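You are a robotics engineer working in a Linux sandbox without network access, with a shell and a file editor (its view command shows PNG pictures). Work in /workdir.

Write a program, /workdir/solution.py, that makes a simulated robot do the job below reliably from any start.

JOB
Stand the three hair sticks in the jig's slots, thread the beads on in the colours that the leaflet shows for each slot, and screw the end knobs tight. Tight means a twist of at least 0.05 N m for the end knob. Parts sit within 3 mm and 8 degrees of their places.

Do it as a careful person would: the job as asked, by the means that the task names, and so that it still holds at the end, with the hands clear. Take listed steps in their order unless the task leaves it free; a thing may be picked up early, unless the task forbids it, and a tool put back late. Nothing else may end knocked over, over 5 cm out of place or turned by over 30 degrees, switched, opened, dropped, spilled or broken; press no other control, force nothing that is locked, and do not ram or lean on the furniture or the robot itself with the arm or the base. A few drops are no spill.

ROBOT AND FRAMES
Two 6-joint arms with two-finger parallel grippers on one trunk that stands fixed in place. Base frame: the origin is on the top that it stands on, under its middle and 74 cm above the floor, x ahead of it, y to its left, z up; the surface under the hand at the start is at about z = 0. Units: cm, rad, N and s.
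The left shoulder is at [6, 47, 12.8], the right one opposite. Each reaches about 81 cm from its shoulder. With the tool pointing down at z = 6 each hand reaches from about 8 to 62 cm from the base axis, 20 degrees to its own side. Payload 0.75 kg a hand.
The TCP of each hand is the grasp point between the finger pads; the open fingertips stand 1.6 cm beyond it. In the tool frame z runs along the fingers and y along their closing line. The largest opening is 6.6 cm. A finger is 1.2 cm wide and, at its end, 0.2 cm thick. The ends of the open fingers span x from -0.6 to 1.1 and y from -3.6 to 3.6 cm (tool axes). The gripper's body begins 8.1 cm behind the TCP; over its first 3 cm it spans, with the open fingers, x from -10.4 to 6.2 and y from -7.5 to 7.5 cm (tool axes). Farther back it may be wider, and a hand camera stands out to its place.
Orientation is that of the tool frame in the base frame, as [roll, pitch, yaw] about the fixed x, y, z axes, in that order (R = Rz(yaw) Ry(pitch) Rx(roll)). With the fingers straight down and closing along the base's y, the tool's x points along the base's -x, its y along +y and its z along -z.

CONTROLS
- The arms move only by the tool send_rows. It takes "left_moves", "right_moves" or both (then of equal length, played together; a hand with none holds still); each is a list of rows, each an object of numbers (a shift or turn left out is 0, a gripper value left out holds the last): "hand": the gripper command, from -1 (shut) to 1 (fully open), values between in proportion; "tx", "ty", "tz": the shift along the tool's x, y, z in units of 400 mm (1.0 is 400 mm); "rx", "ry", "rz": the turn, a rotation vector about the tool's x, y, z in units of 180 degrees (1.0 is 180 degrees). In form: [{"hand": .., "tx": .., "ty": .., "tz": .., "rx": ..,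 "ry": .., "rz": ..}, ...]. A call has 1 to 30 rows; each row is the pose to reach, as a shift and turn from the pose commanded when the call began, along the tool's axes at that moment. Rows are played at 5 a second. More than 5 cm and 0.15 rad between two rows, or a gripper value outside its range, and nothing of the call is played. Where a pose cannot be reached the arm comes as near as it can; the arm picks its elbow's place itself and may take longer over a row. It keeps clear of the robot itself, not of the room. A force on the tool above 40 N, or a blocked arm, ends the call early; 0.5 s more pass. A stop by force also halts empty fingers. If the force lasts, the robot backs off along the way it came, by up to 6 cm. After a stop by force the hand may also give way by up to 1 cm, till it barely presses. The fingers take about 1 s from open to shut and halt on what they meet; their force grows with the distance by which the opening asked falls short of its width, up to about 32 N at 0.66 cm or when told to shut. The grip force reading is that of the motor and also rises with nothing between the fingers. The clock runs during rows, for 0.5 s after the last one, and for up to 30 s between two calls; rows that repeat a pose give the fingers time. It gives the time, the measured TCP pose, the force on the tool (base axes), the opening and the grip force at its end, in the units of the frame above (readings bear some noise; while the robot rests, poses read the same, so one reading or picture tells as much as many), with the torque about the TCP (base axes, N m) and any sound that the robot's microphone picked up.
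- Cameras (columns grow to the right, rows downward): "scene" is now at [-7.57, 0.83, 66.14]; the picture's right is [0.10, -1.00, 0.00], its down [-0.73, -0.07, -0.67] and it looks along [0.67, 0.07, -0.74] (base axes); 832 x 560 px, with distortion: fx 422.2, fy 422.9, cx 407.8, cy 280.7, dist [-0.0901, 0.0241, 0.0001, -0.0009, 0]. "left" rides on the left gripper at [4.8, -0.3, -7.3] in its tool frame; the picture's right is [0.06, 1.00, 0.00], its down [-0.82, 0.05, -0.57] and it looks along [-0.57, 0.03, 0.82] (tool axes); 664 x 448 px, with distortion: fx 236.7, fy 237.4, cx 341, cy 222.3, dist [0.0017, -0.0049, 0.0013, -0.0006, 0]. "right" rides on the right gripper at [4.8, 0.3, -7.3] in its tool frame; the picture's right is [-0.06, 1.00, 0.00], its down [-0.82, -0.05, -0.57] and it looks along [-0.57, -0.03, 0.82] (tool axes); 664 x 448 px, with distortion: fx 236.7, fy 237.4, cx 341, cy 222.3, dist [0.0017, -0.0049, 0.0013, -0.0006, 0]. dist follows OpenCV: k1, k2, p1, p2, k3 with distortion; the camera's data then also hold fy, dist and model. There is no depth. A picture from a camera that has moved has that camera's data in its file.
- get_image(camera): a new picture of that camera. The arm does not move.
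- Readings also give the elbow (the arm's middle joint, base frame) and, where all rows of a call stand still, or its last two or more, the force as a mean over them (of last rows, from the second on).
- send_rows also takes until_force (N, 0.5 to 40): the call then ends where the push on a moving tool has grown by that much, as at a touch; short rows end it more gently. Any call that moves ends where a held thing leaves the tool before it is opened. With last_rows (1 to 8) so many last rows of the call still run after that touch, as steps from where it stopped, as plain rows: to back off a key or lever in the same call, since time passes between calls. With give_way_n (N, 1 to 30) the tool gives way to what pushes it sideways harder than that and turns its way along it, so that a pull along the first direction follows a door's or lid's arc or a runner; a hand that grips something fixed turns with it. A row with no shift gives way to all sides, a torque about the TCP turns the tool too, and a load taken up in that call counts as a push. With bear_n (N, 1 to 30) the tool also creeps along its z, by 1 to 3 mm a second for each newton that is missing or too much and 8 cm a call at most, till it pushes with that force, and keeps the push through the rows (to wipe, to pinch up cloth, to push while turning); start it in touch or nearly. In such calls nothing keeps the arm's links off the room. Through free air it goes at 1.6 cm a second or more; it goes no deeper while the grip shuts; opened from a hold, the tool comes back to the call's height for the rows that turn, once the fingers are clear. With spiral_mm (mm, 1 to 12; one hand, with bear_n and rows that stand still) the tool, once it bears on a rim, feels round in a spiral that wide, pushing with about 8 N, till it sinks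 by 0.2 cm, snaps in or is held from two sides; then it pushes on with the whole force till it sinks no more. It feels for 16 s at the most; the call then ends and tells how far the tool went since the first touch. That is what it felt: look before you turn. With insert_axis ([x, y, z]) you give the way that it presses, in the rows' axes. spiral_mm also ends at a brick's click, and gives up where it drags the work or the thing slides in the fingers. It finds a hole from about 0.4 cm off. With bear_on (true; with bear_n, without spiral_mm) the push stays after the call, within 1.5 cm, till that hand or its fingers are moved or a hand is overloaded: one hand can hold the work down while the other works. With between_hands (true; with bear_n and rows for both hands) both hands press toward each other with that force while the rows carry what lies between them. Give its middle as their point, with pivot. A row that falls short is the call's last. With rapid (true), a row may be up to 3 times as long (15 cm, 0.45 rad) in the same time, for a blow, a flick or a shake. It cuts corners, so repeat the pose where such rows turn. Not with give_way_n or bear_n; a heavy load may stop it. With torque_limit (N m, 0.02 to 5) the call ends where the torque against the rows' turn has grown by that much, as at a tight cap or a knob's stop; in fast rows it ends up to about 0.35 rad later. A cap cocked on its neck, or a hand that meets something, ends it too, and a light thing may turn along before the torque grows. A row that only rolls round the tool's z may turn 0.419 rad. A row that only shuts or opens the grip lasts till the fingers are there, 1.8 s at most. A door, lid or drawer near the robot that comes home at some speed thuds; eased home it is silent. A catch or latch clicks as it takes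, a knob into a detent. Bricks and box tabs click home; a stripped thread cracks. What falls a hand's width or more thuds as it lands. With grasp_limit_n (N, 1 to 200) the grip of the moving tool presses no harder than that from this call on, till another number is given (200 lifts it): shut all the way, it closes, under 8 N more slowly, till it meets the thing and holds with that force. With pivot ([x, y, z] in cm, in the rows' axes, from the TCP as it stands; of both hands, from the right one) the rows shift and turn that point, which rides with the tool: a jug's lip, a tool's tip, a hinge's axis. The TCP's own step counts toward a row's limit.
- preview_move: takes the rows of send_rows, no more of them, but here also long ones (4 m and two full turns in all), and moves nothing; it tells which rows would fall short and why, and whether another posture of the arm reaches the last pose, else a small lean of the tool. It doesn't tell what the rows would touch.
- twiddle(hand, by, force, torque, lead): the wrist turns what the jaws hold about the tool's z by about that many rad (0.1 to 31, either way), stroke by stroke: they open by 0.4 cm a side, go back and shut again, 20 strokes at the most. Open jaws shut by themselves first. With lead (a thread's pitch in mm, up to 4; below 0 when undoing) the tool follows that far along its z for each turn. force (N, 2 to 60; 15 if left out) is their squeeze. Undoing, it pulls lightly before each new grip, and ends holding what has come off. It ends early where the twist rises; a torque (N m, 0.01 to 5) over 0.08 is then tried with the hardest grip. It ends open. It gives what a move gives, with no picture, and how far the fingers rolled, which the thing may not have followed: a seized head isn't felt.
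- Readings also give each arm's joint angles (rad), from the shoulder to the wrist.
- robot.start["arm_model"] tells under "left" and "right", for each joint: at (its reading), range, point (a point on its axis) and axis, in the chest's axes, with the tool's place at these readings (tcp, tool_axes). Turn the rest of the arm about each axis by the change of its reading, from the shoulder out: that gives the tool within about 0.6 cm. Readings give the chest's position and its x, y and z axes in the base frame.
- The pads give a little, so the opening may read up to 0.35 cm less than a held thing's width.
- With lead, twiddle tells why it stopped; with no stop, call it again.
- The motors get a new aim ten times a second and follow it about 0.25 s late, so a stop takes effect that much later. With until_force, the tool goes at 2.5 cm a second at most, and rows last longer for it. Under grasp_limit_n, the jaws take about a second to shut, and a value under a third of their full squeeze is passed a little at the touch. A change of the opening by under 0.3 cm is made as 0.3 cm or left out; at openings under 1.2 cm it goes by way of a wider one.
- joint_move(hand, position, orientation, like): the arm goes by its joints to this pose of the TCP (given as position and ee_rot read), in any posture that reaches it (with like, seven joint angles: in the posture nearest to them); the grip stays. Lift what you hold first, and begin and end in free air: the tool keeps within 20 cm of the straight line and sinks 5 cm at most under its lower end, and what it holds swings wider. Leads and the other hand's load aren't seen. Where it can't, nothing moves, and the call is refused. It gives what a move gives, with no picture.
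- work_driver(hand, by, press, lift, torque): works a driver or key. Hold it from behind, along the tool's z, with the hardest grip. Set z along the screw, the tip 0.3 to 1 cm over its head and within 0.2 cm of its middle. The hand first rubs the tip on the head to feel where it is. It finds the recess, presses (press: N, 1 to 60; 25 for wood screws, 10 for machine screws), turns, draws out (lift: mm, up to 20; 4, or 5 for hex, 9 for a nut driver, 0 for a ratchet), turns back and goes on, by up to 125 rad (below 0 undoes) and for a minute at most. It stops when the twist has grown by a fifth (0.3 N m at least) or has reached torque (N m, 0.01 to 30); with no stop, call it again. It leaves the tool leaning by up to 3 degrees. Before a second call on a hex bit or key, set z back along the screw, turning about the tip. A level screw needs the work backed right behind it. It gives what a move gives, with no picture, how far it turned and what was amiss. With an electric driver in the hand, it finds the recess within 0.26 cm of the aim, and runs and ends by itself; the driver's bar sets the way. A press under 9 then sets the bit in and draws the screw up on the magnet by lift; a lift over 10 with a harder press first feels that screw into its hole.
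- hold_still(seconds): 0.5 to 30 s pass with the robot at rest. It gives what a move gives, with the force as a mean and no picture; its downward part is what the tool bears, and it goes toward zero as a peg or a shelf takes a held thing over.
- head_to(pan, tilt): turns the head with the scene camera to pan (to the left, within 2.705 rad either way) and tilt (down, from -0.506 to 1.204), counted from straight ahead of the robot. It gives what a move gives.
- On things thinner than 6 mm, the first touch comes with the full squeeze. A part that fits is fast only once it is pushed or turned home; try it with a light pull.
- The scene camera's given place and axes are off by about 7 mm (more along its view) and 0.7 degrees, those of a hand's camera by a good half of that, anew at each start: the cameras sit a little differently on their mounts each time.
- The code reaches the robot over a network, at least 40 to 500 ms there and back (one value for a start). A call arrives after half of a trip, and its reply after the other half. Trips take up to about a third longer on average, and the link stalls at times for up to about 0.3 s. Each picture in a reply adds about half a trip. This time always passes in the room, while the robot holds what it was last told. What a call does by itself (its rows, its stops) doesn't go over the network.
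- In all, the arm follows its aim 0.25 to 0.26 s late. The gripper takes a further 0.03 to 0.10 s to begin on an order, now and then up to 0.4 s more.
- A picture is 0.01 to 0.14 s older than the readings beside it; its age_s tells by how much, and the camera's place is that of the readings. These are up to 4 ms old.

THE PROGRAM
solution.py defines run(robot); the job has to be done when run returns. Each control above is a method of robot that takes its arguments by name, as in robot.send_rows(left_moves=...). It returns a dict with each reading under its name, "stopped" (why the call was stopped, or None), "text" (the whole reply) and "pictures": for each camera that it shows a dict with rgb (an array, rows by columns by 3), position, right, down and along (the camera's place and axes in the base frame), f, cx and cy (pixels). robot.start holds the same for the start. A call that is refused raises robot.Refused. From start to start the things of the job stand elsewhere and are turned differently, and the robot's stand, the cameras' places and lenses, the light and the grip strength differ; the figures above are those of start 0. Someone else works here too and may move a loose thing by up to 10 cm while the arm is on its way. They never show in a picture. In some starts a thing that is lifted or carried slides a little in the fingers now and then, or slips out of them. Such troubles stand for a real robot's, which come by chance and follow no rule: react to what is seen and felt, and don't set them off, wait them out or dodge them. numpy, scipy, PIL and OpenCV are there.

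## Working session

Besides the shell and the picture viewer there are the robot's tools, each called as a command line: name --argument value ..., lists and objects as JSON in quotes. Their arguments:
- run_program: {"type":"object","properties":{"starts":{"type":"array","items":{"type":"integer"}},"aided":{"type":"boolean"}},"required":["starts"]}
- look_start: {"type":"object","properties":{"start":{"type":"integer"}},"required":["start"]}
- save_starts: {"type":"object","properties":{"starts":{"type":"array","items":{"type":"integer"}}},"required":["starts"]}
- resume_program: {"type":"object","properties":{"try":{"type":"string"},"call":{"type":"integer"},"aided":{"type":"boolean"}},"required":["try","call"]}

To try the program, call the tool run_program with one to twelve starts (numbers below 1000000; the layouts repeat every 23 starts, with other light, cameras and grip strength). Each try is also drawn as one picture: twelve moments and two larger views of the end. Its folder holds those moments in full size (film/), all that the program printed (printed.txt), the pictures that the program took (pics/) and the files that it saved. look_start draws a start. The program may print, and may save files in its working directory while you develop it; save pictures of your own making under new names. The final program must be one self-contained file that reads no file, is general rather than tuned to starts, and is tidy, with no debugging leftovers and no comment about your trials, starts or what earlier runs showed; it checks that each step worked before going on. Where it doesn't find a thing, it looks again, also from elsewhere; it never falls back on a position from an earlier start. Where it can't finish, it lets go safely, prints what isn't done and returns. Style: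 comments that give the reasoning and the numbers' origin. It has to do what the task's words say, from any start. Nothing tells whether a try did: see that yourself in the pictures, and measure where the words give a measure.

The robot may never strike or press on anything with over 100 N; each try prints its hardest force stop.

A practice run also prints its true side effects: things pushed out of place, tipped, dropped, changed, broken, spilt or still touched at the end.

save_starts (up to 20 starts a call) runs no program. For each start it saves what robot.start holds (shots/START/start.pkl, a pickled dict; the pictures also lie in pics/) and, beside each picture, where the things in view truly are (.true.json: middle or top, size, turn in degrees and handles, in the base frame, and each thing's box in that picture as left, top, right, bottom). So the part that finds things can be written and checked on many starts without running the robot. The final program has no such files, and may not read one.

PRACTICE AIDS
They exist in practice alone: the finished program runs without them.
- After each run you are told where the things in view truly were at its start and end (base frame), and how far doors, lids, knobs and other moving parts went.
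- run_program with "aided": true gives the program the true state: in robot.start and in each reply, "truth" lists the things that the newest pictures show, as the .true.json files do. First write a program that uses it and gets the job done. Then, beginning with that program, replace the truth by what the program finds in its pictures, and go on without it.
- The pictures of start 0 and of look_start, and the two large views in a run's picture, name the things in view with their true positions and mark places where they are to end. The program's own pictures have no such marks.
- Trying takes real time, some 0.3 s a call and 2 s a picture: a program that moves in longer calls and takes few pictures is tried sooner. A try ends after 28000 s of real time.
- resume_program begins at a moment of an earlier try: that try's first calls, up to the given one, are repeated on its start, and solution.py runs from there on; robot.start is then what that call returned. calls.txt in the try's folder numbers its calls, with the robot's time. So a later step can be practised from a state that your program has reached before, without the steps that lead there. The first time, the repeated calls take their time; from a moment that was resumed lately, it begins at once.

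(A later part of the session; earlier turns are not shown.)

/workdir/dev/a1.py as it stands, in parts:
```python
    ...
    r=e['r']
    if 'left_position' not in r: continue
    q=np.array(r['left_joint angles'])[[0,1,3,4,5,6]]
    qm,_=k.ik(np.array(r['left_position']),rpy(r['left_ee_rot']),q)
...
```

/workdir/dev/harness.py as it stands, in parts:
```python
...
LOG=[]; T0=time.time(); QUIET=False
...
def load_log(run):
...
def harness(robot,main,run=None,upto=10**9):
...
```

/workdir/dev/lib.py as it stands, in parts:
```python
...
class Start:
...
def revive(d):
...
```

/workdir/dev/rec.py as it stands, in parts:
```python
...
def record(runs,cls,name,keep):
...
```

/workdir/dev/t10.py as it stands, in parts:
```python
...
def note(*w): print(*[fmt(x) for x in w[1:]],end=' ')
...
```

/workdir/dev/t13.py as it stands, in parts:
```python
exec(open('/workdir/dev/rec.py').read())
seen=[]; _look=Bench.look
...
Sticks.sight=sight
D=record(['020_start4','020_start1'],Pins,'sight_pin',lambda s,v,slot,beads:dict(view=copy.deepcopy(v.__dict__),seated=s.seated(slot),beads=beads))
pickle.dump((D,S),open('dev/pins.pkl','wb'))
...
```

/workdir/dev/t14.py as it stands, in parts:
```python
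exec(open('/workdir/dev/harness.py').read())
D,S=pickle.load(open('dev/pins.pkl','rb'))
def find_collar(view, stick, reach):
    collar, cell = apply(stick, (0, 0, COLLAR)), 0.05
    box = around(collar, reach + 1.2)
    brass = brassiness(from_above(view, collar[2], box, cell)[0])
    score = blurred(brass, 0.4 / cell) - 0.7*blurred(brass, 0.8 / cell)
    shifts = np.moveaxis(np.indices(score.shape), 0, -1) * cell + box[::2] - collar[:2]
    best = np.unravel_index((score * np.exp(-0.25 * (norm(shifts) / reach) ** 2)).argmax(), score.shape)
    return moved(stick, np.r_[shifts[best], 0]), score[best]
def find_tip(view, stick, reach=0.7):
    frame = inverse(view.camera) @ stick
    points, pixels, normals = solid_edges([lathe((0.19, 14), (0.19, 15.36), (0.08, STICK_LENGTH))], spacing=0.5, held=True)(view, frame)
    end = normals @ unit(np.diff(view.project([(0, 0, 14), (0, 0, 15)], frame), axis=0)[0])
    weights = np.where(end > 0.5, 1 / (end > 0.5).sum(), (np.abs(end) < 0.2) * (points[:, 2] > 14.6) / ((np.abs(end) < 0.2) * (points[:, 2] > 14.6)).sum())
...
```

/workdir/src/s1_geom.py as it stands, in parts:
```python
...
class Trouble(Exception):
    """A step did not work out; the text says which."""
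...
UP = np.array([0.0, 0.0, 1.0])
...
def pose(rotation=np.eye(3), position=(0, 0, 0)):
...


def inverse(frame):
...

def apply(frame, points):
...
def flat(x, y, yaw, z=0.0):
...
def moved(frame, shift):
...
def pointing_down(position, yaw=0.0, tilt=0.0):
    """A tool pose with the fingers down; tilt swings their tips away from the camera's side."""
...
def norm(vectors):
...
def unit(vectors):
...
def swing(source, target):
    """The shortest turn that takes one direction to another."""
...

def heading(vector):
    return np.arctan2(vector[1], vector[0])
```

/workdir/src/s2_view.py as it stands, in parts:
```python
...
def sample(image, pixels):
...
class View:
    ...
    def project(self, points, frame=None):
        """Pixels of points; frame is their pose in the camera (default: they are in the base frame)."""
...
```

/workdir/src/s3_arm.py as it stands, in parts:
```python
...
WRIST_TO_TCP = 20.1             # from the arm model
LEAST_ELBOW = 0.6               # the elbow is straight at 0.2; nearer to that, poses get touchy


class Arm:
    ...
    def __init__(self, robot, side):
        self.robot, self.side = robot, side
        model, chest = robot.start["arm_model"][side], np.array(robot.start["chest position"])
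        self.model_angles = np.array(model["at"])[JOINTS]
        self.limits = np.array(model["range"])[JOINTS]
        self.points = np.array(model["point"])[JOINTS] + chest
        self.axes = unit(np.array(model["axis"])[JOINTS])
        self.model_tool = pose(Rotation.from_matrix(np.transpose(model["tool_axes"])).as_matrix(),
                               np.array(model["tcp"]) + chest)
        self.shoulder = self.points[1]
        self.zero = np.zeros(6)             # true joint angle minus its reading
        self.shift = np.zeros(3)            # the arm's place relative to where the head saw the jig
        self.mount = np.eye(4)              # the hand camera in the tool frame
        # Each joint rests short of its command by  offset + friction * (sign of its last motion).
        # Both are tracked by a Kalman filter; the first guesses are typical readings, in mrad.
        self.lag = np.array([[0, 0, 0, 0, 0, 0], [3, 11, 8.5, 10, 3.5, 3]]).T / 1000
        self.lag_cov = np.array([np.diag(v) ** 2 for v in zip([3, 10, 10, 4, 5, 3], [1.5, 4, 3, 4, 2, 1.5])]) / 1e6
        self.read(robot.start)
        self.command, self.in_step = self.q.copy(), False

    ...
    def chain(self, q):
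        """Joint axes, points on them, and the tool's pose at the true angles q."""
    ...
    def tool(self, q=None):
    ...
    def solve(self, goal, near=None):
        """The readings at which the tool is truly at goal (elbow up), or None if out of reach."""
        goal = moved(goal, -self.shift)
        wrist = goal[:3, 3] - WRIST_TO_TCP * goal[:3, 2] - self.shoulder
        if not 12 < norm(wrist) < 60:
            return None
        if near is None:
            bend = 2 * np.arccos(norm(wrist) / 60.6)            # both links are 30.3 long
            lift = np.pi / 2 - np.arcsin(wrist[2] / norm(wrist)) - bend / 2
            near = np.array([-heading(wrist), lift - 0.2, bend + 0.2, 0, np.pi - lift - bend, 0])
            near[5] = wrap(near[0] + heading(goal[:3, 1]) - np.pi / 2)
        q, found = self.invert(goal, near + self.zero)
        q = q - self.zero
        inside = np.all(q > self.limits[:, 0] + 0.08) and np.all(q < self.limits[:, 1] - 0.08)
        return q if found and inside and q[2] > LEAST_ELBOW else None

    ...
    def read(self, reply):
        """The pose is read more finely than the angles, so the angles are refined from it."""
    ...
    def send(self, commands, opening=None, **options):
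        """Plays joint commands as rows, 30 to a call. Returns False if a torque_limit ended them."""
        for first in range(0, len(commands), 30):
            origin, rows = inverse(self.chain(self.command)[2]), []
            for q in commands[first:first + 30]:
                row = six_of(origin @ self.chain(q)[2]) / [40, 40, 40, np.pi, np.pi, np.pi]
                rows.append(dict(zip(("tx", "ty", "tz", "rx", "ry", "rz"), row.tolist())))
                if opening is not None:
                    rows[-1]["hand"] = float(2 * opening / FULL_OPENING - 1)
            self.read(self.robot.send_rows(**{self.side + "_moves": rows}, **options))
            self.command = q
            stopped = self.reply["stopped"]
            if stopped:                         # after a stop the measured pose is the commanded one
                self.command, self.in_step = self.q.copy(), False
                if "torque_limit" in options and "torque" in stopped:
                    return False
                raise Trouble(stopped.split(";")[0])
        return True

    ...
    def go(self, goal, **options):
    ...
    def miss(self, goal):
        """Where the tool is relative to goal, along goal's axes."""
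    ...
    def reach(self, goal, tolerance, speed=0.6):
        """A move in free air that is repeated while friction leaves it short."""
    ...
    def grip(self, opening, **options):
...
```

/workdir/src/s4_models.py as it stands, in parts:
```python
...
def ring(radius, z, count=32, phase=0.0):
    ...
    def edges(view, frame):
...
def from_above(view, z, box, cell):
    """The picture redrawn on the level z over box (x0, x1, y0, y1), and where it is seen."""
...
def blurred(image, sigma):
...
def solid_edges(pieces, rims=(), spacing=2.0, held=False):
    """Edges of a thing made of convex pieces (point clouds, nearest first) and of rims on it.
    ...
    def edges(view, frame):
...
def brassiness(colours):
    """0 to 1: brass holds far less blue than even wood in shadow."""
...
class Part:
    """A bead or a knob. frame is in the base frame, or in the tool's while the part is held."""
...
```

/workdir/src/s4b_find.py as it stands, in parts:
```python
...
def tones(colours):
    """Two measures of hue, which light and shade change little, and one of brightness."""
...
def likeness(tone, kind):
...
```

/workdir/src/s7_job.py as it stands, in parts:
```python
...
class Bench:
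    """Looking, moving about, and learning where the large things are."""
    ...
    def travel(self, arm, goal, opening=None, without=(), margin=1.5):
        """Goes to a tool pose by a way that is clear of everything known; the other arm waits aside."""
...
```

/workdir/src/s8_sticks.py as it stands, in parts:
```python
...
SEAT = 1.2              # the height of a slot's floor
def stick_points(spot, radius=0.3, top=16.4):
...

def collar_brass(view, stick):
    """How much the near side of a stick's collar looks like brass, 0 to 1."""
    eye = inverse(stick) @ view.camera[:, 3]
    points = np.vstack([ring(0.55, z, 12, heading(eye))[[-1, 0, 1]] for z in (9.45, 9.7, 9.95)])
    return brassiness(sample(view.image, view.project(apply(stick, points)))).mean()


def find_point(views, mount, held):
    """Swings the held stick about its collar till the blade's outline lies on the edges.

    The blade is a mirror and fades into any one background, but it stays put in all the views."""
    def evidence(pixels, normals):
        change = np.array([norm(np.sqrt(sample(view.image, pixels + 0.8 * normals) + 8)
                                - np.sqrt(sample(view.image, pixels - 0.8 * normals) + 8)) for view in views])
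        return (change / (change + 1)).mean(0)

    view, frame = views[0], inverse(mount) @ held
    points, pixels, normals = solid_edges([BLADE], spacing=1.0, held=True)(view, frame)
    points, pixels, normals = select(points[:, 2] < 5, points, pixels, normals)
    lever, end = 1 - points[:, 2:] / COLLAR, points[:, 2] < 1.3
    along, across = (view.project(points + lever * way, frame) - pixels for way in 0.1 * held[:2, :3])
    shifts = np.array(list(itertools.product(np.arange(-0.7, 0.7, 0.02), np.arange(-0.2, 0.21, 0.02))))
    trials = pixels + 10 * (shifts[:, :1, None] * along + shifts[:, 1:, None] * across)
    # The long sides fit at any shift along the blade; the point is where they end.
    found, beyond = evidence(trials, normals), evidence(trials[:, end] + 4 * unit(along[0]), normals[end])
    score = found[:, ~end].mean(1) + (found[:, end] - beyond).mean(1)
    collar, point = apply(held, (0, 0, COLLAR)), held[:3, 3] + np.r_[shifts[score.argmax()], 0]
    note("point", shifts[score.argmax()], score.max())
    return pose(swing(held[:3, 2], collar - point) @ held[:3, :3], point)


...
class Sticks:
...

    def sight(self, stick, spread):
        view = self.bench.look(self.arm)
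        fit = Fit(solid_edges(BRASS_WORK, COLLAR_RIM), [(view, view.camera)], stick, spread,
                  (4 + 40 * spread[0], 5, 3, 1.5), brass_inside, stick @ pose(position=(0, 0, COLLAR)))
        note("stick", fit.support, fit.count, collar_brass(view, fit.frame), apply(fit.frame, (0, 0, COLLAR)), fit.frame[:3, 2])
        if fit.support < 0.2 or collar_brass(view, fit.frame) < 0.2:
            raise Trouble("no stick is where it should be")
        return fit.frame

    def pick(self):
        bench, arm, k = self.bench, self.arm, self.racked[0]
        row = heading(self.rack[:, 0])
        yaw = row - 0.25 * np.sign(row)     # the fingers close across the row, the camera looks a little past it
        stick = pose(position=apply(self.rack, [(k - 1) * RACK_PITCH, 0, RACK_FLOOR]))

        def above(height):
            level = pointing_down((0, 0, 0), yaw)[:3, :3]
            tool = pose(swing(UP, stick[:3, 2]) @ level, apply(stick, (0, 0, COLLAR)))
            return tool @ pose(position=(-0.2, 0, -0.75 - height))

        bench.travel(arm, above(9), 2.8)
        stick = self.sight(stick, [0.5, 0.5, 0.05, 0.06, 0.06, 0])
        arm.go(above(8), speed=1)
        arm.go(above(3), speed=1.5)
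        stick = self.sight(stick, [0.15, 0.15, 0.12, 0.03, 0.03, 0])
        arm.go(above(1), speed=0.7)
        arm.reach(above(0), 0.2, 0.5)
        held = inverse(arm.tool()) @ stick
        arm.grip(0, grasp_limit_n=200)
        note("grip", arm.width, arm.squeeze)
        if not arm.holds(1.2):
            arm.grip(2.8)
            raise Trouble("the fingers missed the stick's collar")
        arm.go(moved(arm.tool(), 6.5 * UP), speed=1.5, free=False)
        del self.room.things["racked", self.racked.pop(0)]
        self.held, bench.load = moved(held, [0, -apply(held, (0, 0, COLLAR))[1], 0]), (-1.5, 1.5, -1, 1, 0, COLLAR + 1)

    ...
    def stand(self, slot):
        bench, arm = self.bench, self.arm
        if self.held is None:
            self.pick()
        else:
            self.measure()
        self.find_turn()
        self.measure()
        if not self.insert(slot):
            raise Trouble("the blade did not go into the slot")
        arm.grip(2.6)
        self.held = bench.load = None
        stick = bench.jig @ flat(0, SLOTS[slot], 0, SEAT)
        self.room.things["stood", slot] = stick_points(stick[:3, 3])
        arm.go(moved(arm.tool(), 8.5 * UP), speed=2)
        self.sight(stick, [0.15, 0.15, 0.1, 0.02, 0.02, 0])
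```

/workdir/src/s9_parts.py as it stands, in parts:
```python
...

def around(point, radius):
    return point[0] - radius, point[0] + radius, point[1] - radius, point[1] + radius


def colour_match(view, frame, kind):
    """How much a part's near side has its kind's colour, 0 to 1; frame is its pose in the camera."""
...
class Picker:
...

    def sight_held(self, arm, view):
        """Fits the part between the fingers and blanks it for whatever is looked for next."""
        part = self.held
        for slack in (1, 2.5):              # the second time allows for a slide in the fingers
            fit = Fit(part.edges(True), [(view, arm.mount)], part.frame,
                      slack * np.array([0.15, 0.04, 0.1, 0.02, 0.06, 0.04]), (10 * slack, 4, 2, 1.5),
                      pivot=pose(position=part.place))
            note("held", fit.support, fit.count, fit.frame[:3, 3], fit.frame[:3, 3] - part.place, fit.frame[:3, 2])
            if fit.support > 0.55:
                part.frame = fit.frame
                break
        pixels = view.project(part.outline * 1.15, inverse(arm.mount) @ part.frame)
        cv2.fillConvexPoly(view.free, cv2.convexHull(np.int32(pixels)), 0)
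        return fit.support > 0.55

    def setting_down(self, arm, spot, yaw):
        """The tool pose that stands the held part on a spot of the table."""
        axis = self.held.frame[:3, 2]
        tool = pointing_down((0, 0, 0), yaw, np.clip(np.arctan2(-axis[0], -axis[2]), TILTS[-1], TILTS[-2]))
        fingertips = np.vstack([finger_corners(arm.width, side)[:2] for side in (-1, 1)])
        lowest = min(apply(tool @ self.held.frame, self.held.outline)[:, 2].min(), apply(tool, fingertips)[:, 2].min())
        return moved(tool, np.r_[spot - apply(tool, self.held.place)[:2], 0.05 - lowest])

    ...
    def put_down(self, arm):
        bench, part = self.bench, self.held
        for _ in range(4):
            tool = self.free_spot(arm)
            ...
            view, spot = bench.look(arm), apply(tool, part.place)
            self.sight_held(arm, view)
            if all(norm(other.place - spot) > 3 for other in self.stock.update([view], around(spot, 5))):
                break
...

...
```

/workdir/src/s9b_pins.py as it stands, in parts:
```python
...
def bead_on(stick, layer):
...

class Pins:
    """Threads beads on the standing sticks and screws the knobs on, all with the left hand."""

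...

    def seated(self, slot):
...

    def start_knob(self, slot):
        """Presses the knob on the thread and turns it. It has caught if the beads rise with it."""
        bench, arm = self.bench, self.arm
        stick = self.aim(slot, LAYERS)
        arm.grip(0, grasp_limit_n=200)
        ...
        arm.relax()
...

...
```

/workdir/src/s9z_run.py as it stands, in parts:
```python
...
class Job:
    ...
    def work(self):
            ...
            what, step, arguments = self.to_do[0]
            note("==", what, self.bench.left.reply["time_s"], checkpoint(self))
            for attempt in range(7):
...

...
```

View /workdir/v/a.png

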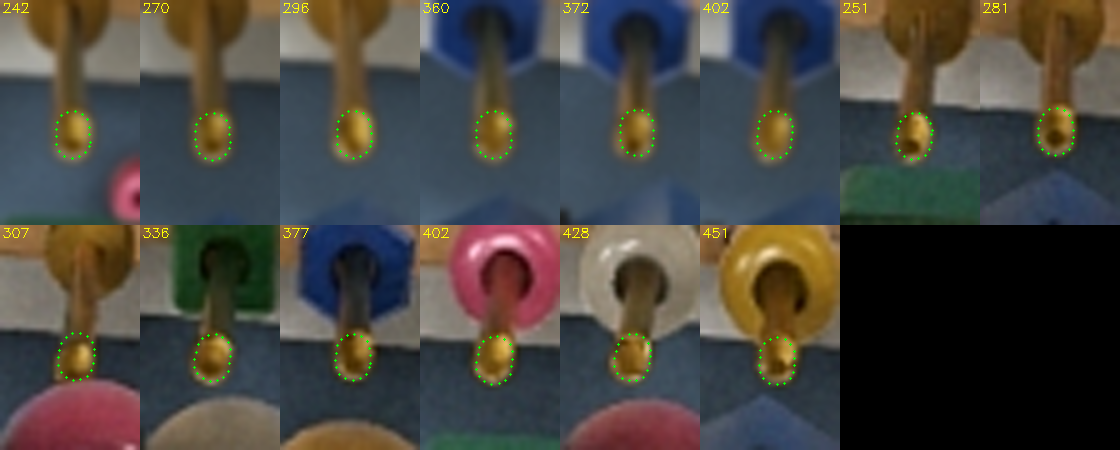

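```bash
cd /workdir; tail -12 runs/020_start1/notes.txt | cut -c1-150; python - <<'EOF'
exec(open('/workdir/dev/harness.py').read())
L=load_log('020_start1')[1]
for i,(n,k,r,j) in enumerate(L):
    if n=='send_rows' and i>465 and (i>632 or np.abs(r['left_joint angles'])[4]>.3 or abs(r['left_joint angles'][6])>2.6): print(i,len(k.get('left_moves',[])),np.array(r['left_joint angles']),r['left_position'],r['text'][:90].replace('\n',' ') if i>640 else '')
print(np.array(load_log('020_start1')[0]['arm_model']['left']['range']))
EOF
```

```text
625| search blue []
627| search blue []
629| search blue []
632| search blue []
634| search blue []
636| search blue []
638| search blue [[blue 0.87 [ 6.6 34.8]]]
640| search blue [[blue 0.87 [ 6.6 34.8]]]
642| search blue []
645| search blue []
645| fetch blue blue 0.87 [ 6.6 34.8] left [-1.57 -0.30]
645| TROUBLE row 1 steps farther than a row can; nothing moved
511 22 [ 0.9  -0.59  0.    2.67 -0.36  0.23 -0.36] [25.35, 24.95, 13.19] 
532 17 [ 1.    0.57  0.    0.93 -0.05  1.42  2.67] [36.73, 0.63, 17.55] 
534 9 [ 1.21  0.15  0.    1.54 -0.06  1.44  2.88] [21.3, 9.64, 18.14] 
538 13 [ 1.34  0.06  0.    2.28 -0.01 -0.09  2.97] [16.4, 3.2, 9.28] 
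540 3 [ 1.33  0.02  0.    2.25  0.08 -0.03  2.88] [16.82, 3.12, 11.13] 
562 22 [ 0.9  -0.59  0.    2.67 -0.34  0.22 -0.38] [25.52, 24.93, 13.16] 
583 17 [ 1.    0.56  0.    0.93 -0.05  1.42  2.67] [36.66, 0.84, 17.78] 
585 9 [ 1.21  0.15  0.    1.54 -0.06  1.43  2.88] [21.31, 9.48, 17.85] 
589 13 [ 1.32  0.06  0.    2.27  0.02 -0.09  2.93] [17.0, 3.3, 9.48] 
591 3 [ 1.32  0.01  0.    2.25  0.15 -0.03  2.79] [17.33, 3.35, 11.16] 
613 22 [ 0.9  -0.59  0.    2.67 -0.36  0.22 -0.36] [25.41, 24.87, 13.35] 
634 17 [ 1.    0.57  0.    0.94 -0.05  1.41  2.67] [36.73, 0.72, 17.07] 
636 9 [ 1.21  0.14  0.    1.54 -0.06  1.44  2.88] [21.23, 9.77, 18.45] 
638 10 [ 0.82 -0.49  0.    2.17 -0.05  1.43  2.49] [21.5, 31.87, 18.81] 
640 13 [ 1.33  0.05  0.    2.27  0.04 -0.08  2.92] [16.64, 3.11, 9.63] 
642 30 [ 1.33  0.02  0.    2.25  0.76 -0.04  2.16] [17.27, 3.46, 10.85] time_s: 1031.1 left_position: [17.27, 3.46, 10.85] left_ee_rot: [-2.859, -0.861, -1.662] l
643 5 [ 1.33  0.37  0.    1.94  0.11 -0.07  2.78] [19.12, -5.56, 6.06] time_s: 1032.9 left_position: [19.12, -5.56, 6.06] left_ee_rot: [-2.829, -0.862, -1.721] l
[[-3.05  3.05]
 [-1.82  1.22]
 [ 0.    0.  ]
 [ 0.03  3.11]
 [-3.05  3.05]
 [-1.83  2.2 ]
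 [-3.05  3.05]]
```

```bash
cd /workdir; cat > dev/t15.py <<'EOF'
exec(open('/workdir/dev/rec.py').read())
_look=Bench.look; seen=[]
def look(s,arm=None):
    v=_look(s,arm); seen.append((len(LOG),copy.deepcopy(v.__dict__))); return v
Bench.look=look; T=[]; _t=Pins.thread; B=[]; _b=Pins.bead_is_on
def thread(s,slot,layer):
    seen.clear(); h=s.picker.held
    _t(s,slot,layer); T.append((seen[-1],h.kind,h.frame,s.arm.mount,layer))
def on(s,slot,layer):
    r=_b(s,slot,layer); B.append((seen[-1],s.pattern[slot],s.seated(slot),layer)); return r
Pins.thread=thread; Pins.bead_is_on=on
record(['020_start4','020_start1'],Pins,'aim',lambda *a:{})
pickle.dump((T,B),open('dev/thr.pkl','wb'))
for (n,v),kind,F,mount,layer in T:
    v=revive(v); p=Part(kind,F)
    f=Fit(p.edges(True),[(v,mount)],F,[.05,.04,.05,.02,.05,.04],(4,2,1.5),pivot=pose(position=p.place))
    print(n,kind,layer,round(f.support,2),f.frame[:3,3]-p.place,f.frame[:3,2]-F[:3,2])
EOF
python dev/t15.py | grep -v -e While -e Gave -e Not
```

```text
254 green 0 0.69 [ 0.  0. -0.] [0. 0. 0.]
306 blue 0 0.58 [-0.   -0.    0.01] [ 0.01 -0.    0.  ]
263 green 0 0.65 [-0.01 -0.    0.01] [ 0.03 -0.   -0.  ]
290 blue 0 0.69 [0.   0.01 0.  ] [0.01 0.01 0.  ]
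318 pink 0 0.66 [ 0.   -0.    0.03] [0.05 0.   0.  ]
344 white 1 0.77 [-0.01 -0.    0.01] [-0.02 -0.    0.  ]
385 yellow 1 0.8 [-0. -0.  0.] [-0.02  0.    0.  ]
410 green 1 0.71 [-0.    0.   -0.01] [ 0.02 -0.    0.  ]
435 pink 2 0.82 [-0.01 -0.    0.  ] [ 0.01  0.   -0.  ]
459 blue 2 0.65 [ 0.06 -0.01  0.07] [ 0.13 -0.    0.01]
```

```bash
cd /workdir; python - <<'EOF'
def sub(path,*pairs):
    s=open(path).read()
    for a,b in pairs:
        assert s.count(a)==1,(path,a,s.count(a))
        s=s.replace(a,b)
    open(path,'w').write(s)
open('dev/sub.py','w').write('''def sub(path,*pairs):
    path='/workdir/src/'+path; s=open(path).read()
    for a,b in pairs:
        assert s.count(a)==1,(path,a,s.count(a))
        s=s.replace(a,b)
    open(path,'w').write(s)
def between(path,start,end,new):
    path='/workdir/src/'+path; s=open(path).read()
    assert s.count(start)==1,(start,s.count(start))
    i=s.index(start); j=s.index(end,i+len(start)) if end else len(s)
    open(path,'w').write(s[:i]+new+s[j:])
''')
exec(open('dev/sub.py').read())
sub('s3_arm.py',("nearer to that, poses get touchy\n","nearer to that, poses get touchy\nLEAST_WRIST = 0.4               # likewise the wrist, which is straight at 0\n"),
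 ("and q[2] > LEAST_ELBOW else None","and q[2] > LEAST_ELBOW and q[4] > LEAST_WRIST else None"))
sub('s1_geom.py',("def heading(vector):","def around(point, radius):\n    return point[0] - radius, point[0] + radius, point[1] - radius, point[1] + radius\n\n\ndef heading(vector):"))
sub('s9_parts.py',("def around(point, radius):\n    return point[0] - radius, point[0] + radius, point[1] - radius, point[1] + radius\n\n\n",""))
between('s8_sticks.py',"def collar_brass(","def find_point(",'''def find_collar(view, stick, reach):
    """Shifts a standing stick to the roundest brass spot near its collar. Gives a score to 0.5 too."""
    collar, cell = apply(stick, (0, 0, COLLAR)), 0.05
    box = around(collar, reach + 1.2)
    brass = brassiness(from_above(view, collar[2], box, cell)[0])
    score = blurred(brass, 0.4 / cell) - 0.7 * blurred(brass, 0.8 / cell)
    shifts = np.moveaxis(np.indices(score.shape), 0, -1) * cell + box[::2] - collar[:2]
    best = np.unravel_index((score * np.exp(-0.25 * (norm(shifts) / reach) ** 2)).argmax(), score.shape)
    return moved(stick, np.r_[shifts[best], 0]), score[best]


''')
between('s8_sticks.py',"    def sight(self","    def pick(",'''    def sight(self, stick, reach):
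        """The pose of a standing stick whose collar is within reach of where it is expected."""
        view = self.bench.look(self.arm)
        stick, brass = find_collar(view, stick, reach)
        fit = Fit(solid_edges(BRASS_WORK, COLLAR_RIM), [(view, view.camera)], stick, [0.1, 0.1, 0.08, 0.04, 0.04, 0],
                  (12, 5, 3, 1.5), brass_inside, stick @ pose(position=(0, 0, COLLAR)))
        note("stick", fit.support, fit.count, brass, apply(fit.frame, (0, 0, COLLAR)), fit.frame[:3, 2])
        if fit.support < 0.2 or brass < 0.15:
            raise Trouble("no stick is where it should be")
        return fit.frame

''')
sub('s8_sticks.py',("yaw = row - 0.25 * np.sign(row) ","yaw = row - np.copysign(0.35, row) "),
 ("self.sight(stick, [0.5, 0.5, 0.05, 0.06, 0.06, 0])","self.sight(stick, 1.5)"),
 ("self.sight(stick, [0.15, 0.15, 0.12, 0.03, 0.03, 0])","self.sight(stick, 0.6)"),
 ("self.sight(stick, [0.15, 0.15, 0.1, 0.02, 0.02, 0])","self.sight(stick, 0.6)"))

between('s9b_pins.py',"class Pins:","    def start_knob(",'''def warmth(view):
    """Yellow against blue: about -0.3 on the mat and 0.6 on brass."""
    return np.float32(np.clip(view.image @ [0.5, 0.5, -1], -40, 80) / 120)


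def find_tip(view, stick):
    """Leans a standing stick till its pin ends where the brass does. Gives a score to 0.6 too."""
    frame, tip = inverse(view.camera) @ stick, apply(stick, (0, 0, STICK_LENGTH))
    points, pixels, normals = solid_edges([BRASS_WORK[0]], spacing=0.5, held=True)(view, frame)
    onward = normals @ unit(view.project(tip) - view.project(tip - UP))
    end, sides = onward > 0.5, np.abs(onward) < 0.3
    shifts = np.array(list(itertools.product(np.arange(-0.7, 0.7, 0.02), np.arange(-0.7, 0.7, 0.02), [0])))
    trials, warm = pixels + (view.project(tip + shifts) - view.project(tip))[:, None], warmth(view)
    score = (sample(warm, trials - 1.3 * normals) - sample(warm, trials + 1.3 * normals)) @ (
        end / end.sum() + sides / sides.sum()) / 2
    lean = swing(stick[:3, 2], tip + shifts[score.argmax()] - stick[:3, 3])
    return pose(lean @ stick[:3, :3], stick[:3, 3]), score.max()


class Pins:
    """Threads beads on the standing sticks and screws the knobs on, all with the left hand."""

    def __init__(self, bench, picker, pattern):
        self.bench, self.arm, self.picker, self.pattern = bench, bench.left, picker, pattern
        self.turned = {}                    # by slot, how far a knob that has caught its thread was turned

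    def seated(self, slot):
        return self.bench.jig @ flat(0, SLOTS[slot], 0, SEAT)

    def over_pin(self, stick, height):
        """The tool pose that holds the part's foot on the pin's line, height above its tip."""
        part = self.picker.held
        level = pointing_down((0, 0, 0), heading(self.bench.jig[:, 0]))[:3, :3]
        rotation = swing(level @ part.frame[:3, 2], stick[:3, 2]) @ level
        return pose(rotation, apply(stick, (0, 0, STICK_LENGTH + height)) - rotation @ apply(part.frame, (0, 0, -0.6)))

    def aim(self, slot):
        """Brings the part just over the pin, which leans a little in its slot. Returns the stick's pose.

        Part and pin are seen in one picture, so the camera's and the arm's errors mostly cancel.
        A blue bead fades into the mat, so the part is first seen against the jig."""
        bench, arm, stick = self.bench, self.arm, self.seated(slot)
        bench.travel(arm, moved(self.over_pin(stick, 4), bench.jig[:3, :3] @ (-8.5, np.copysign(2.9, -SLOTS[slot]), 0)))
        views = [bench.look(arm)]
        bench.travel(arm, self.over_pin(stick, 4.5))
        arm.reach(self.over_pin(stick, 4), 0.2)
        views.append(bench.look(arm))
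        if not self.picker.sight_held(arm, views):
            raise Trouble("the part was not made out in the hand")
        stick, score = find_tip(views[-1], stick)
        note("pin", score, apply(inverse(self.seated(slot)) @ stick, (0, 0, STICK_LENGTH)))
        if score < 0.15:
            raise Trouble(f"the pin in slot {slot + 1} was not made out")
        arm.go(self.over_pin(stick, 1.5), speed=0.6)
        arm.reach(self.over_pin(stick, 0.45), (0.06, 0.06, 0.2), 0.4)
        note("aimed", arm.miss(self.over_pin(stick, 0.45)))
        return stick

    def bead_is_on(self, slot, layer):
        """Whether the topmost thing on the pin has the bead's outline, at its height, and its colour."""
        bench, arm, stick = self.bench, self.arm, self.seated(slot)
        bench.travel(arm, pointing_down(apply(stick, (0, 0, STICK_LENGTH + 4.5)), heading(stick[:, 0])), 3.0)
        view = bench.look(arm)
        bead = Part(self.pattern[slot][layer], bead_on(find_tip(view, stick)[0], layer))
        fit = max((Fit(solid_edges([bead.outline], spacing=1.5), [(view, view.camera)], bead.frame @ flat(0, 0, yaw),
                       [0.06, 0.06, 0.05, 0.02, 0.02, 0.2], (5, 2, 1.5)) for yaw in (0, 0.5, 1)), key=lambda fit: fit.support)
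        # A bead's sides mirror the jig and the pin hides the far part of its top.
        top = ring(0.52, 0.6, 12, heading(inverse(fit.frame) @ view.camera[:, 3]))[np.arange(-4, 5)]
        tone = np.median(tones(sample(view.image, view.project(apply(fit.frame, top)))), 0)
        note("on", bead.kind, fit.support, likeness(tone, bead.kind), tone)
        return fit.support > 0.45 and likeness(tone, bead.kind) > 0.08

    def lower(self, stick, heights, slack):
        """The soft arm lags its command by more than slack when the bead is held up."""
        for height in heights:
            self.arm.go(self.over_pin(stick, height), speed=0.4, free=False)
            note("  down", height, self.arm.miss(self.over_pin(stick, height)))
            if self.arm.miss(self.over_pin(stick, height))[2] < -slack:
                raise Trouble("the bead did not slide down the pin")

    def thread(self, slot, layer):
        """Slides the held bead down to just over its seat and lets go."""
        bench, arm = self.bench, self.arm
        stick = self.aim(slot)
        self.lower(stick, (-0.55, -0.9, -1.4), 0.35)
        view = bench.look(arm)
        tip = arm.tool() @ self.picker.held.frame
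        brass = np.median(sample(warmth(view), view.project(apply(tip, ring(0.1, 0.7, 8)))))
        note("through", brass)
        self.lower(stick, np.linspace(-1.4, -1.4 - BEAD * (LAYERS - 1 - layer), LAYERS - layer)[1:], 0.6)
        clear = self.over_pin(stick, 2.9)
        arm.grip(2.8)
        self.picker.held = bench.load = None
        arm.go(clear, speed=1.5)
        self.bench.room.things["stood", slot] = stick_points(stick[:3, 3], 0.8, 16.7)

''')
sub('s9b_pins.py',("self.aim(slot, LAYERS)","self.aim(slot)"))
between('s9_parts.py',"    def sight_held(","    def setting_down(",'''    def sight_held(self, arm, views):
        """Fits the part between the fingers. If it has slid between the views, the last one counts."""
        part = self.held
        for use, slack in ((views, 1), (views[-1:], 1), (views[-1:], 2.5)):
            fit = Fit(part.edges(True), [(view, arm.mount) for view in use], part.frame,
                      slack * np.array([0.15, 0.04, 0.1, 0.02, 0.06, 0.04]), (10 * slack, 4, 2, 1.5),
                      pivot=pose(position=part.place))
            note("held", fit.support, fit.count, fit.frame[:3, 3], fit.frame[:3, 3] - part.place, fit.frame[:3, 2])
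            if fit.support > 0.5:
                part.frame = fit.frame
                return True
        return False

''')
sub('s9_parts.py',("            self.sight_held(arm, view)\n","""            self.sight_held(arm, [view])
            cv2.fillConvexPoly(view.free, cv2.convexHull(np.int32(
                view.project(part.outline * 1.15, inverse(arm.mount) @ part.frame))), 0)
"""))
sub('s9z_run.py',("            note(\"==\"","            note(\"==\""))
EOF
echo ok
```

```text
ok
```

run_program --starts '[1,4]' --aided true

```text
start 1: the program ran to its end; ended at 779 s after 661 calls; force stops 0; side effects: none; picture: runs/021_start1/film.png
truly, at the start (base frame, cm): hair stick middle [28.7, 40.4, 8.6], turned -67.0 degrees; green bead middle [29.7, -8.6, 0.6], turned 159.0 degrees; white bead middle [34.3, 33.4, 0.6], turned 71.0 degrees; pink bead middle [26.9, -4.0, 0.6], turned 169.0 degrees; white bead middle [45.5, 40.6, 0.6], turned -120.0 degrees; hair stick middle [33.3, 40.6, 8.6], turned -132.0 degrees; blue bead middle [24.1, 16.4, 0.6], turned -117.0 degrees; yellow bead middle [38.5, -1.7, 0.6], turned 146.0 degrees; blue bead middle [24.1, 27.7, 0.6], turned 27.0 degrees; white bead middle [33.8, -7.1, 0.6], turned -178.0 degrees; hair stick middle [38.2, 40.5, 8.6], turned -22.0 degrees; pink bead middle [34.3, 47.1, 0.6], turned -3.0 degrees; green bead middle [43.4, 13.1, 0.6], turned -30.0 degrees; yellow bead middle [13.8, 35.1, 0.6], turned 158.0 degrees; pink bead middle [18.9, 29.5, 0.6], turned 41.0 degrees; end knob middle [46.6, 8.8, 0.7], turned -61.0 degrees
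truly, at the end (base frame, cm): hair stick middle [33.0, 11.2, 9.0], turned -90.0 degrees; green bead middle [33.0, 22.8, 12.0], turned -179.0 degrees; white bead middle [33.0, 22.8, 13.2], turned 73.0 degrees; pink bead middle [33.0, 11.2, 12.0], turned -129.0 degrees; white bead middle [45.5, 40.6, 0.6], turned -120.0 degrees; hair stick middle [33.0, 17.1, 9.0], turned -90.0 degrees; blue bead middle [33.1, 17.2, 12.0], turned 59.0 degrees; yellow bead middle [33.1, 17.2, 13.2], turned -159.0 degrees; blue bead middle [33.0, 17.2, 14.4], turned -180.0 degrees; white bead middle [33.8, -7.1, 0.6], turned -178.0 degrees; hair stick middle [33.0, 22.8, 9.0], turned -90.0 degrees; pink bead middle [34.3, 47.1, 0.6], turned -3.0 degrees; green bead middle [33.0, 11.3, 13.2], turned 0.0 degrees; yellow bead middle [13.8, 35.1, 0.6], turned 158.0 degrees; pink bead middle [32.9, 22.8, 14.4], turned 102.0 degrees; end knob middle [46.6, 8.8, 0.7], turned -61.0 degrees
While trying to thread bead 3 in slot 3: no yellow part could be taken.
While trying to thread bead 3 in slot 3: no yellow part could be taken.
While trying to thread bead 3 in slot 3: no yellow part could be taken.
While trying to thread bead 3 in slot 3: no yellow part could be taken.
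While trying to thread bead 3 in slot 3: no yellow part could be taken.
While trying to thread bead 3 in slot 3: no yellow part could be taken.
While trying to thread bead 3 in slot 3: no yellow part could be taken.
Not done: thread bead 3 in slot 3; thread bead 4 in slot 1; thread bead 4 in slot 2; thread bead 4 in slot 3; screw the knob tight in slot 1; screw the knob tight in slot 2; screw the knob tight in slot 3
calls 661 cpu 34

start 4: the program ran to its end; ended at 817 s after 633 calls; force stops 0; side effects: none; picture: runs/021_start4/film.png
truly, at the start (base frame, cm): hair stick middle [28.9, 39.6, 8.6], turned -68.0 degrees; green bead middle [42.5, 13.0, 0.6], turned -93.0 degrees; white bead middle [24.9, 8.4, 0.6], turned -78.0 degrees; pink bead middle [28.9, -2.2, 0.6], turned 28.0 degrees; white bead middle [42.7, 18.6, 0.6], turned 171.0 degrees; hair stick middle [33.5, 39.8, 8.6], turned -133.0 degrees; blue bead middle [41.0, 9.3, 0.6], turned -76.0 degrees; yellow bead middle [24.5, -7.2, 0.6], turned 152.0 degrees; blue bead middle [25.5, 32.4, 0.6], turned -150.0 degrees; white bead middle [37.9, 1.8, 0.6], turned -89.0 degrees; hair stick middle [38.4, 39.7, 8.6], turned -23.0 degrees; pink bead middle [34.8, 29.8, 0.6], turned 17.0 degrees; green bead middle [19.0, -0.7, 0.6], turned 71.0 degrees; yellow bead middle [26.0, 47.3, 0.6], turned 129.0 degrees; pink bead middle [40.2, 25.4, 0.6], turned 153.0 degrees; end knob middle [43.5, 3.1, 0.7], turned -98.0 degrees
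truly, at the end (base frame, cm): hair stick middle [33.0, 11.2, 9.0], turned -91.0 degrees; green bead middle [33.0, 22.8, 12.0], turned 1.0 degrees; white bead middle [24.9, 8.4, 0.6], turned -78.0 degrees; pink bead middle [28.9, -2.2, 0.6], turned 28.0 degrees; white bead middle [33.0, 22.7, 13.2], turned -102.0 degrees; hair stick middle [33.0, 17.0, 9.0], turned -92.0 degrees; blue bead middle [33.0, 17.0, 14.4], turned -120.0 degrees; yellow bead middle [33.0, 17.0, 13.2], turned 123.0 degrees; blue bead middle [33.0, 17.0, 12.0], turned -120.0 degrees; white bead middle [37.9, 1.8, 0.6], turned -89.0 degrees; hair stick middle [33.0, 22.8, 9.0], turned -94.0 degrees; pink bead middle [33.0, 22.8, 14.4], turned -89.0 degrees; green bead middle [33.1, 11.2, 13.2], turned -178.0 degrees; yellow bead middle [26.0, 47.3, 0.6], turned 129.0 degrees; pink bead middle [33.1, 11.2, 12.0], turned 107.0 degrees; end knob middle [43.5, 3.1, 0.7], turned -98.0 degrees
While trying to thread bead 3 in slot 3: no yellow part could be taken.
While trying to thread bead 3 in slot 3: no yellow part could be taken.
While trying to thread bead 3 in slot 3: no yellow part could be taken.
While trying to thread bead 3 in slot 3: no yellow part could be taken.
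While trying to thread bead 3 in slot 3: no yellow part could be taken.
While trying to thread bead 3 in slot 3: no yellow part could be taken.
While trying to thread bead 3 in slot 3: no yellow part could be taken.
Not done: thread bead 3 in slot 3; thread bead 4 in slot 1; thread bead 4 in slot 2; thread bead 4 in slot 3; screw the knob tight in slot 1; screw the knob tight in slot 2; screw the knob tight in slot 3
calls 633 cpu 46
```

```bash
cd /workdir; for s in 1 4; do f=runs/021_start$s/notes.txt; grep stock $f | cut -c1-700; grep -e '| on ' $f | cut -d' ' -f3-5 | tr '\n' ';'; echo; grep -e through $f | cut -d' ' -f3 | tr '\n' ' '; echo;  grep -e '| pin' $f | cut -d' ' -f3 | tr '\n' ' '; echo; cut -c1-130 $f | awk '/thread bead 3 in slot 3/{p=1} p' | head -14; done; grep -h down runs/021*/notes.txt | tr -d '[]' | awk '{print $NF}' | sort -n | head -5 | tr '\n' ' '
```

```text
22| stock [[knob 0.91 [48.  9.]] [pink 0.90 [28. -5.]] [green 0.90 [31. -9.]] [green 0.89 [44. 13.]] [knob 0.88 [40.  4.]] [pink 0.88 [20. 29.]] [knob 0.88 [32. -2.]] [white 0.86 [35. 33.]] [white 0.85 [46. 40.]] [yellow 0.81 [40. -2.]] [white 0.79 [35. -8.]] [blue 0.77 [25. 16.]] [knob 0.70 [14. 34.]] [pink 0.68 [35. 47.]] [blue 0.67 [25. 27.]]]
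green 0.63 0.67;blue 0.88 0.75;pink 0.81 0.57;white 0.89 0.78;yellow 0.81 0.25;green 0.88 0.38;pink 0.90 0.58;blue 0.78 0.63;yellow 0.30 0.00;yellow 0.30 0.00;yellow 0.36 0.00;yellow 0.31 0.00;yellow 0.33 0.00;yellow 0.38 0.00;
0.26 0.40 0.45 0.42 0.49 0.44 0.51 0.37 
0.56 0.51 0.53 0.55 0.45 0.54 0.47 0.42 
473| == thread bead 3 in slot 3 601.90 473
473| fetch yellow knob 0.91 [32.23 -2.28] left [-1.05 0]
475|   is it knob 1.00 54 0.66 [ 0.09 -0.05 -0.01]
475|   is it yellow 0.38 30 0.18 [-0.01 -0.06 -0.01]
475| fetch yellow knob 1.00 [32.32 -2.33] left [-1.05 0]
477|   is it knob 1.00 54 0.76 [ 0.   -0.01 -0.03]
477|   is it yellow 0.36 28 0.20 [-0.1  -0.03 -0.01]
477| fetch yellow knob 1.00 [32.32 -2.33] left [-1.05 0]
479|   is it knob 1.00 54 0.66 [-0.01 -0.01 -0.02]
479|   is it yellow 0.35 27 0.14 [ 0.07  0.03 -0.01]
479| fetch yellow knob 1.00 [32.31 -2.34] left [-1.05 0]
481|   is it knob 1.00 55 0.69 [ 0.02  0.01 -0.02]
481|   is it yellow 0.40 31 0.17 [-0.08 -0.02 -0.01]
481| fetch yellow knob 1.00 [32.33 -2.33] left [-1.05 0]
22| stock [[pink 0.96 [40. 26.]] [pink 0.95 [35. 31.]] [green 0.94 [42. 13.]] [white 0.92 [43. 19.]] [pink 0.88 [29. -2.]] [white 0.88 [38.  2.]] [white 0.86 [25.  9.]] [green 0.84 [19. -0.]] [knob 0.79 [43.  4.]] [blue 0.79 [26. 33.]] [knob 0.77 [43. -3.]] [blue 0.76 [41. 10.]] [knob 0.74 [26. 48.]] [knob 0.72 [28.  3.]] [yellow 0.66 [24. -7.]] [yellow 0.40 [ 21. -14.]]]
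green 0.57 0.74;blue 0.83 0.52;pink 0.81 0.67;white 0.88 0.87;yellow 0.81 0.45;green 0.64 0.61;pink 0.76 0.72;blue 0.68 0.48;yellow 0.32 0.00;yellow 0.28 0.00;yellow 0.33 0.00;yellow 0.37 0.00;yellow 0.34 0.00;yellow 0.38 0.00;
0.26 0.17 0.28 0.44 0.43 0.43 0.48 0.20 
0.52 0.51 0.51 0.51 0.49 0.54 0.49 0.51 
434| == thread bead 3 in slot 3 588.80 434
434| fetch yellow yellow 0.40 [ 21.4 -13.8] left [-1.31 0.30]
436|   is it knob 0.25 14 0.73 [ 0.15 -0.04 -0.  ]
436|   is it yellow 0.23 18 0.17 [ 0.19 -0.04  0.01]
436| not there yellow [ 21.4 -13.8   0.6] 0.00
440| search yellow [[yellow 0.41 [ 21.6 -13.6]]]
440| fetch yellow yellow 0.41 [ 21.6 -13.6] left [-1.31 0.30]
443|   is it knob 0.39 24 0.74 [-0.01 -0.05  0.01]
443|   is it yellow 0.26 22 0.19 [ 0.   -0.06 -0.  ]
443| not there knob [ 21.6 -13.2   0.6] 0.27
447| search yellow [[yellow 0.39 [ 21.6 -13.4]]]
449| search yellow []
449| fetch yellow knob 0.81 [43.6  3.6] left [-1.05 0.30]
451|   is it knob 1.00 57 0.38 [ 0.14 -0.2   0.03]
-0.21 -0.2 -0.19 -0.18 -0.18 
```

```bash
cd /workdir; python - <<'EOF'
exec(open('/workdir/dev/harness.py').read())
a=Arm(Start(load_log('021_start1')[0]),'left')
ax,p,T=a.chain(np.array([.3,.1,1.2,0,0,0])); print(ax[3:]@T[:3,:3]); print(unit(p[4]-p[2])@T[:3,:3], p[4]-T[:3,3], a.limits.T)
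a=Arm(Start(load_log('021_start1')[0]),'right')
ax,p,T=a.chain(np.array([.3,.1,1.2,0,0,0])); print(ax[3:]@T[:3,:3])
EOF
```

```text
[[-0.  0. -1.]
 [-0.  1.  0.]
 [-0.  0. -1.]]
[0. 0. 1.] [-18.38   5.69  -5.34] [[-3.05 -1.82  0.03 -3.05 -1.83 -3.05]
 [ 3.05  1.22  3.11  3.05  2.2   3.05]]
[[ 0. -0.  1.]
 [ 0.  1.  0.]
 [ 0. -0.  1.]]
```

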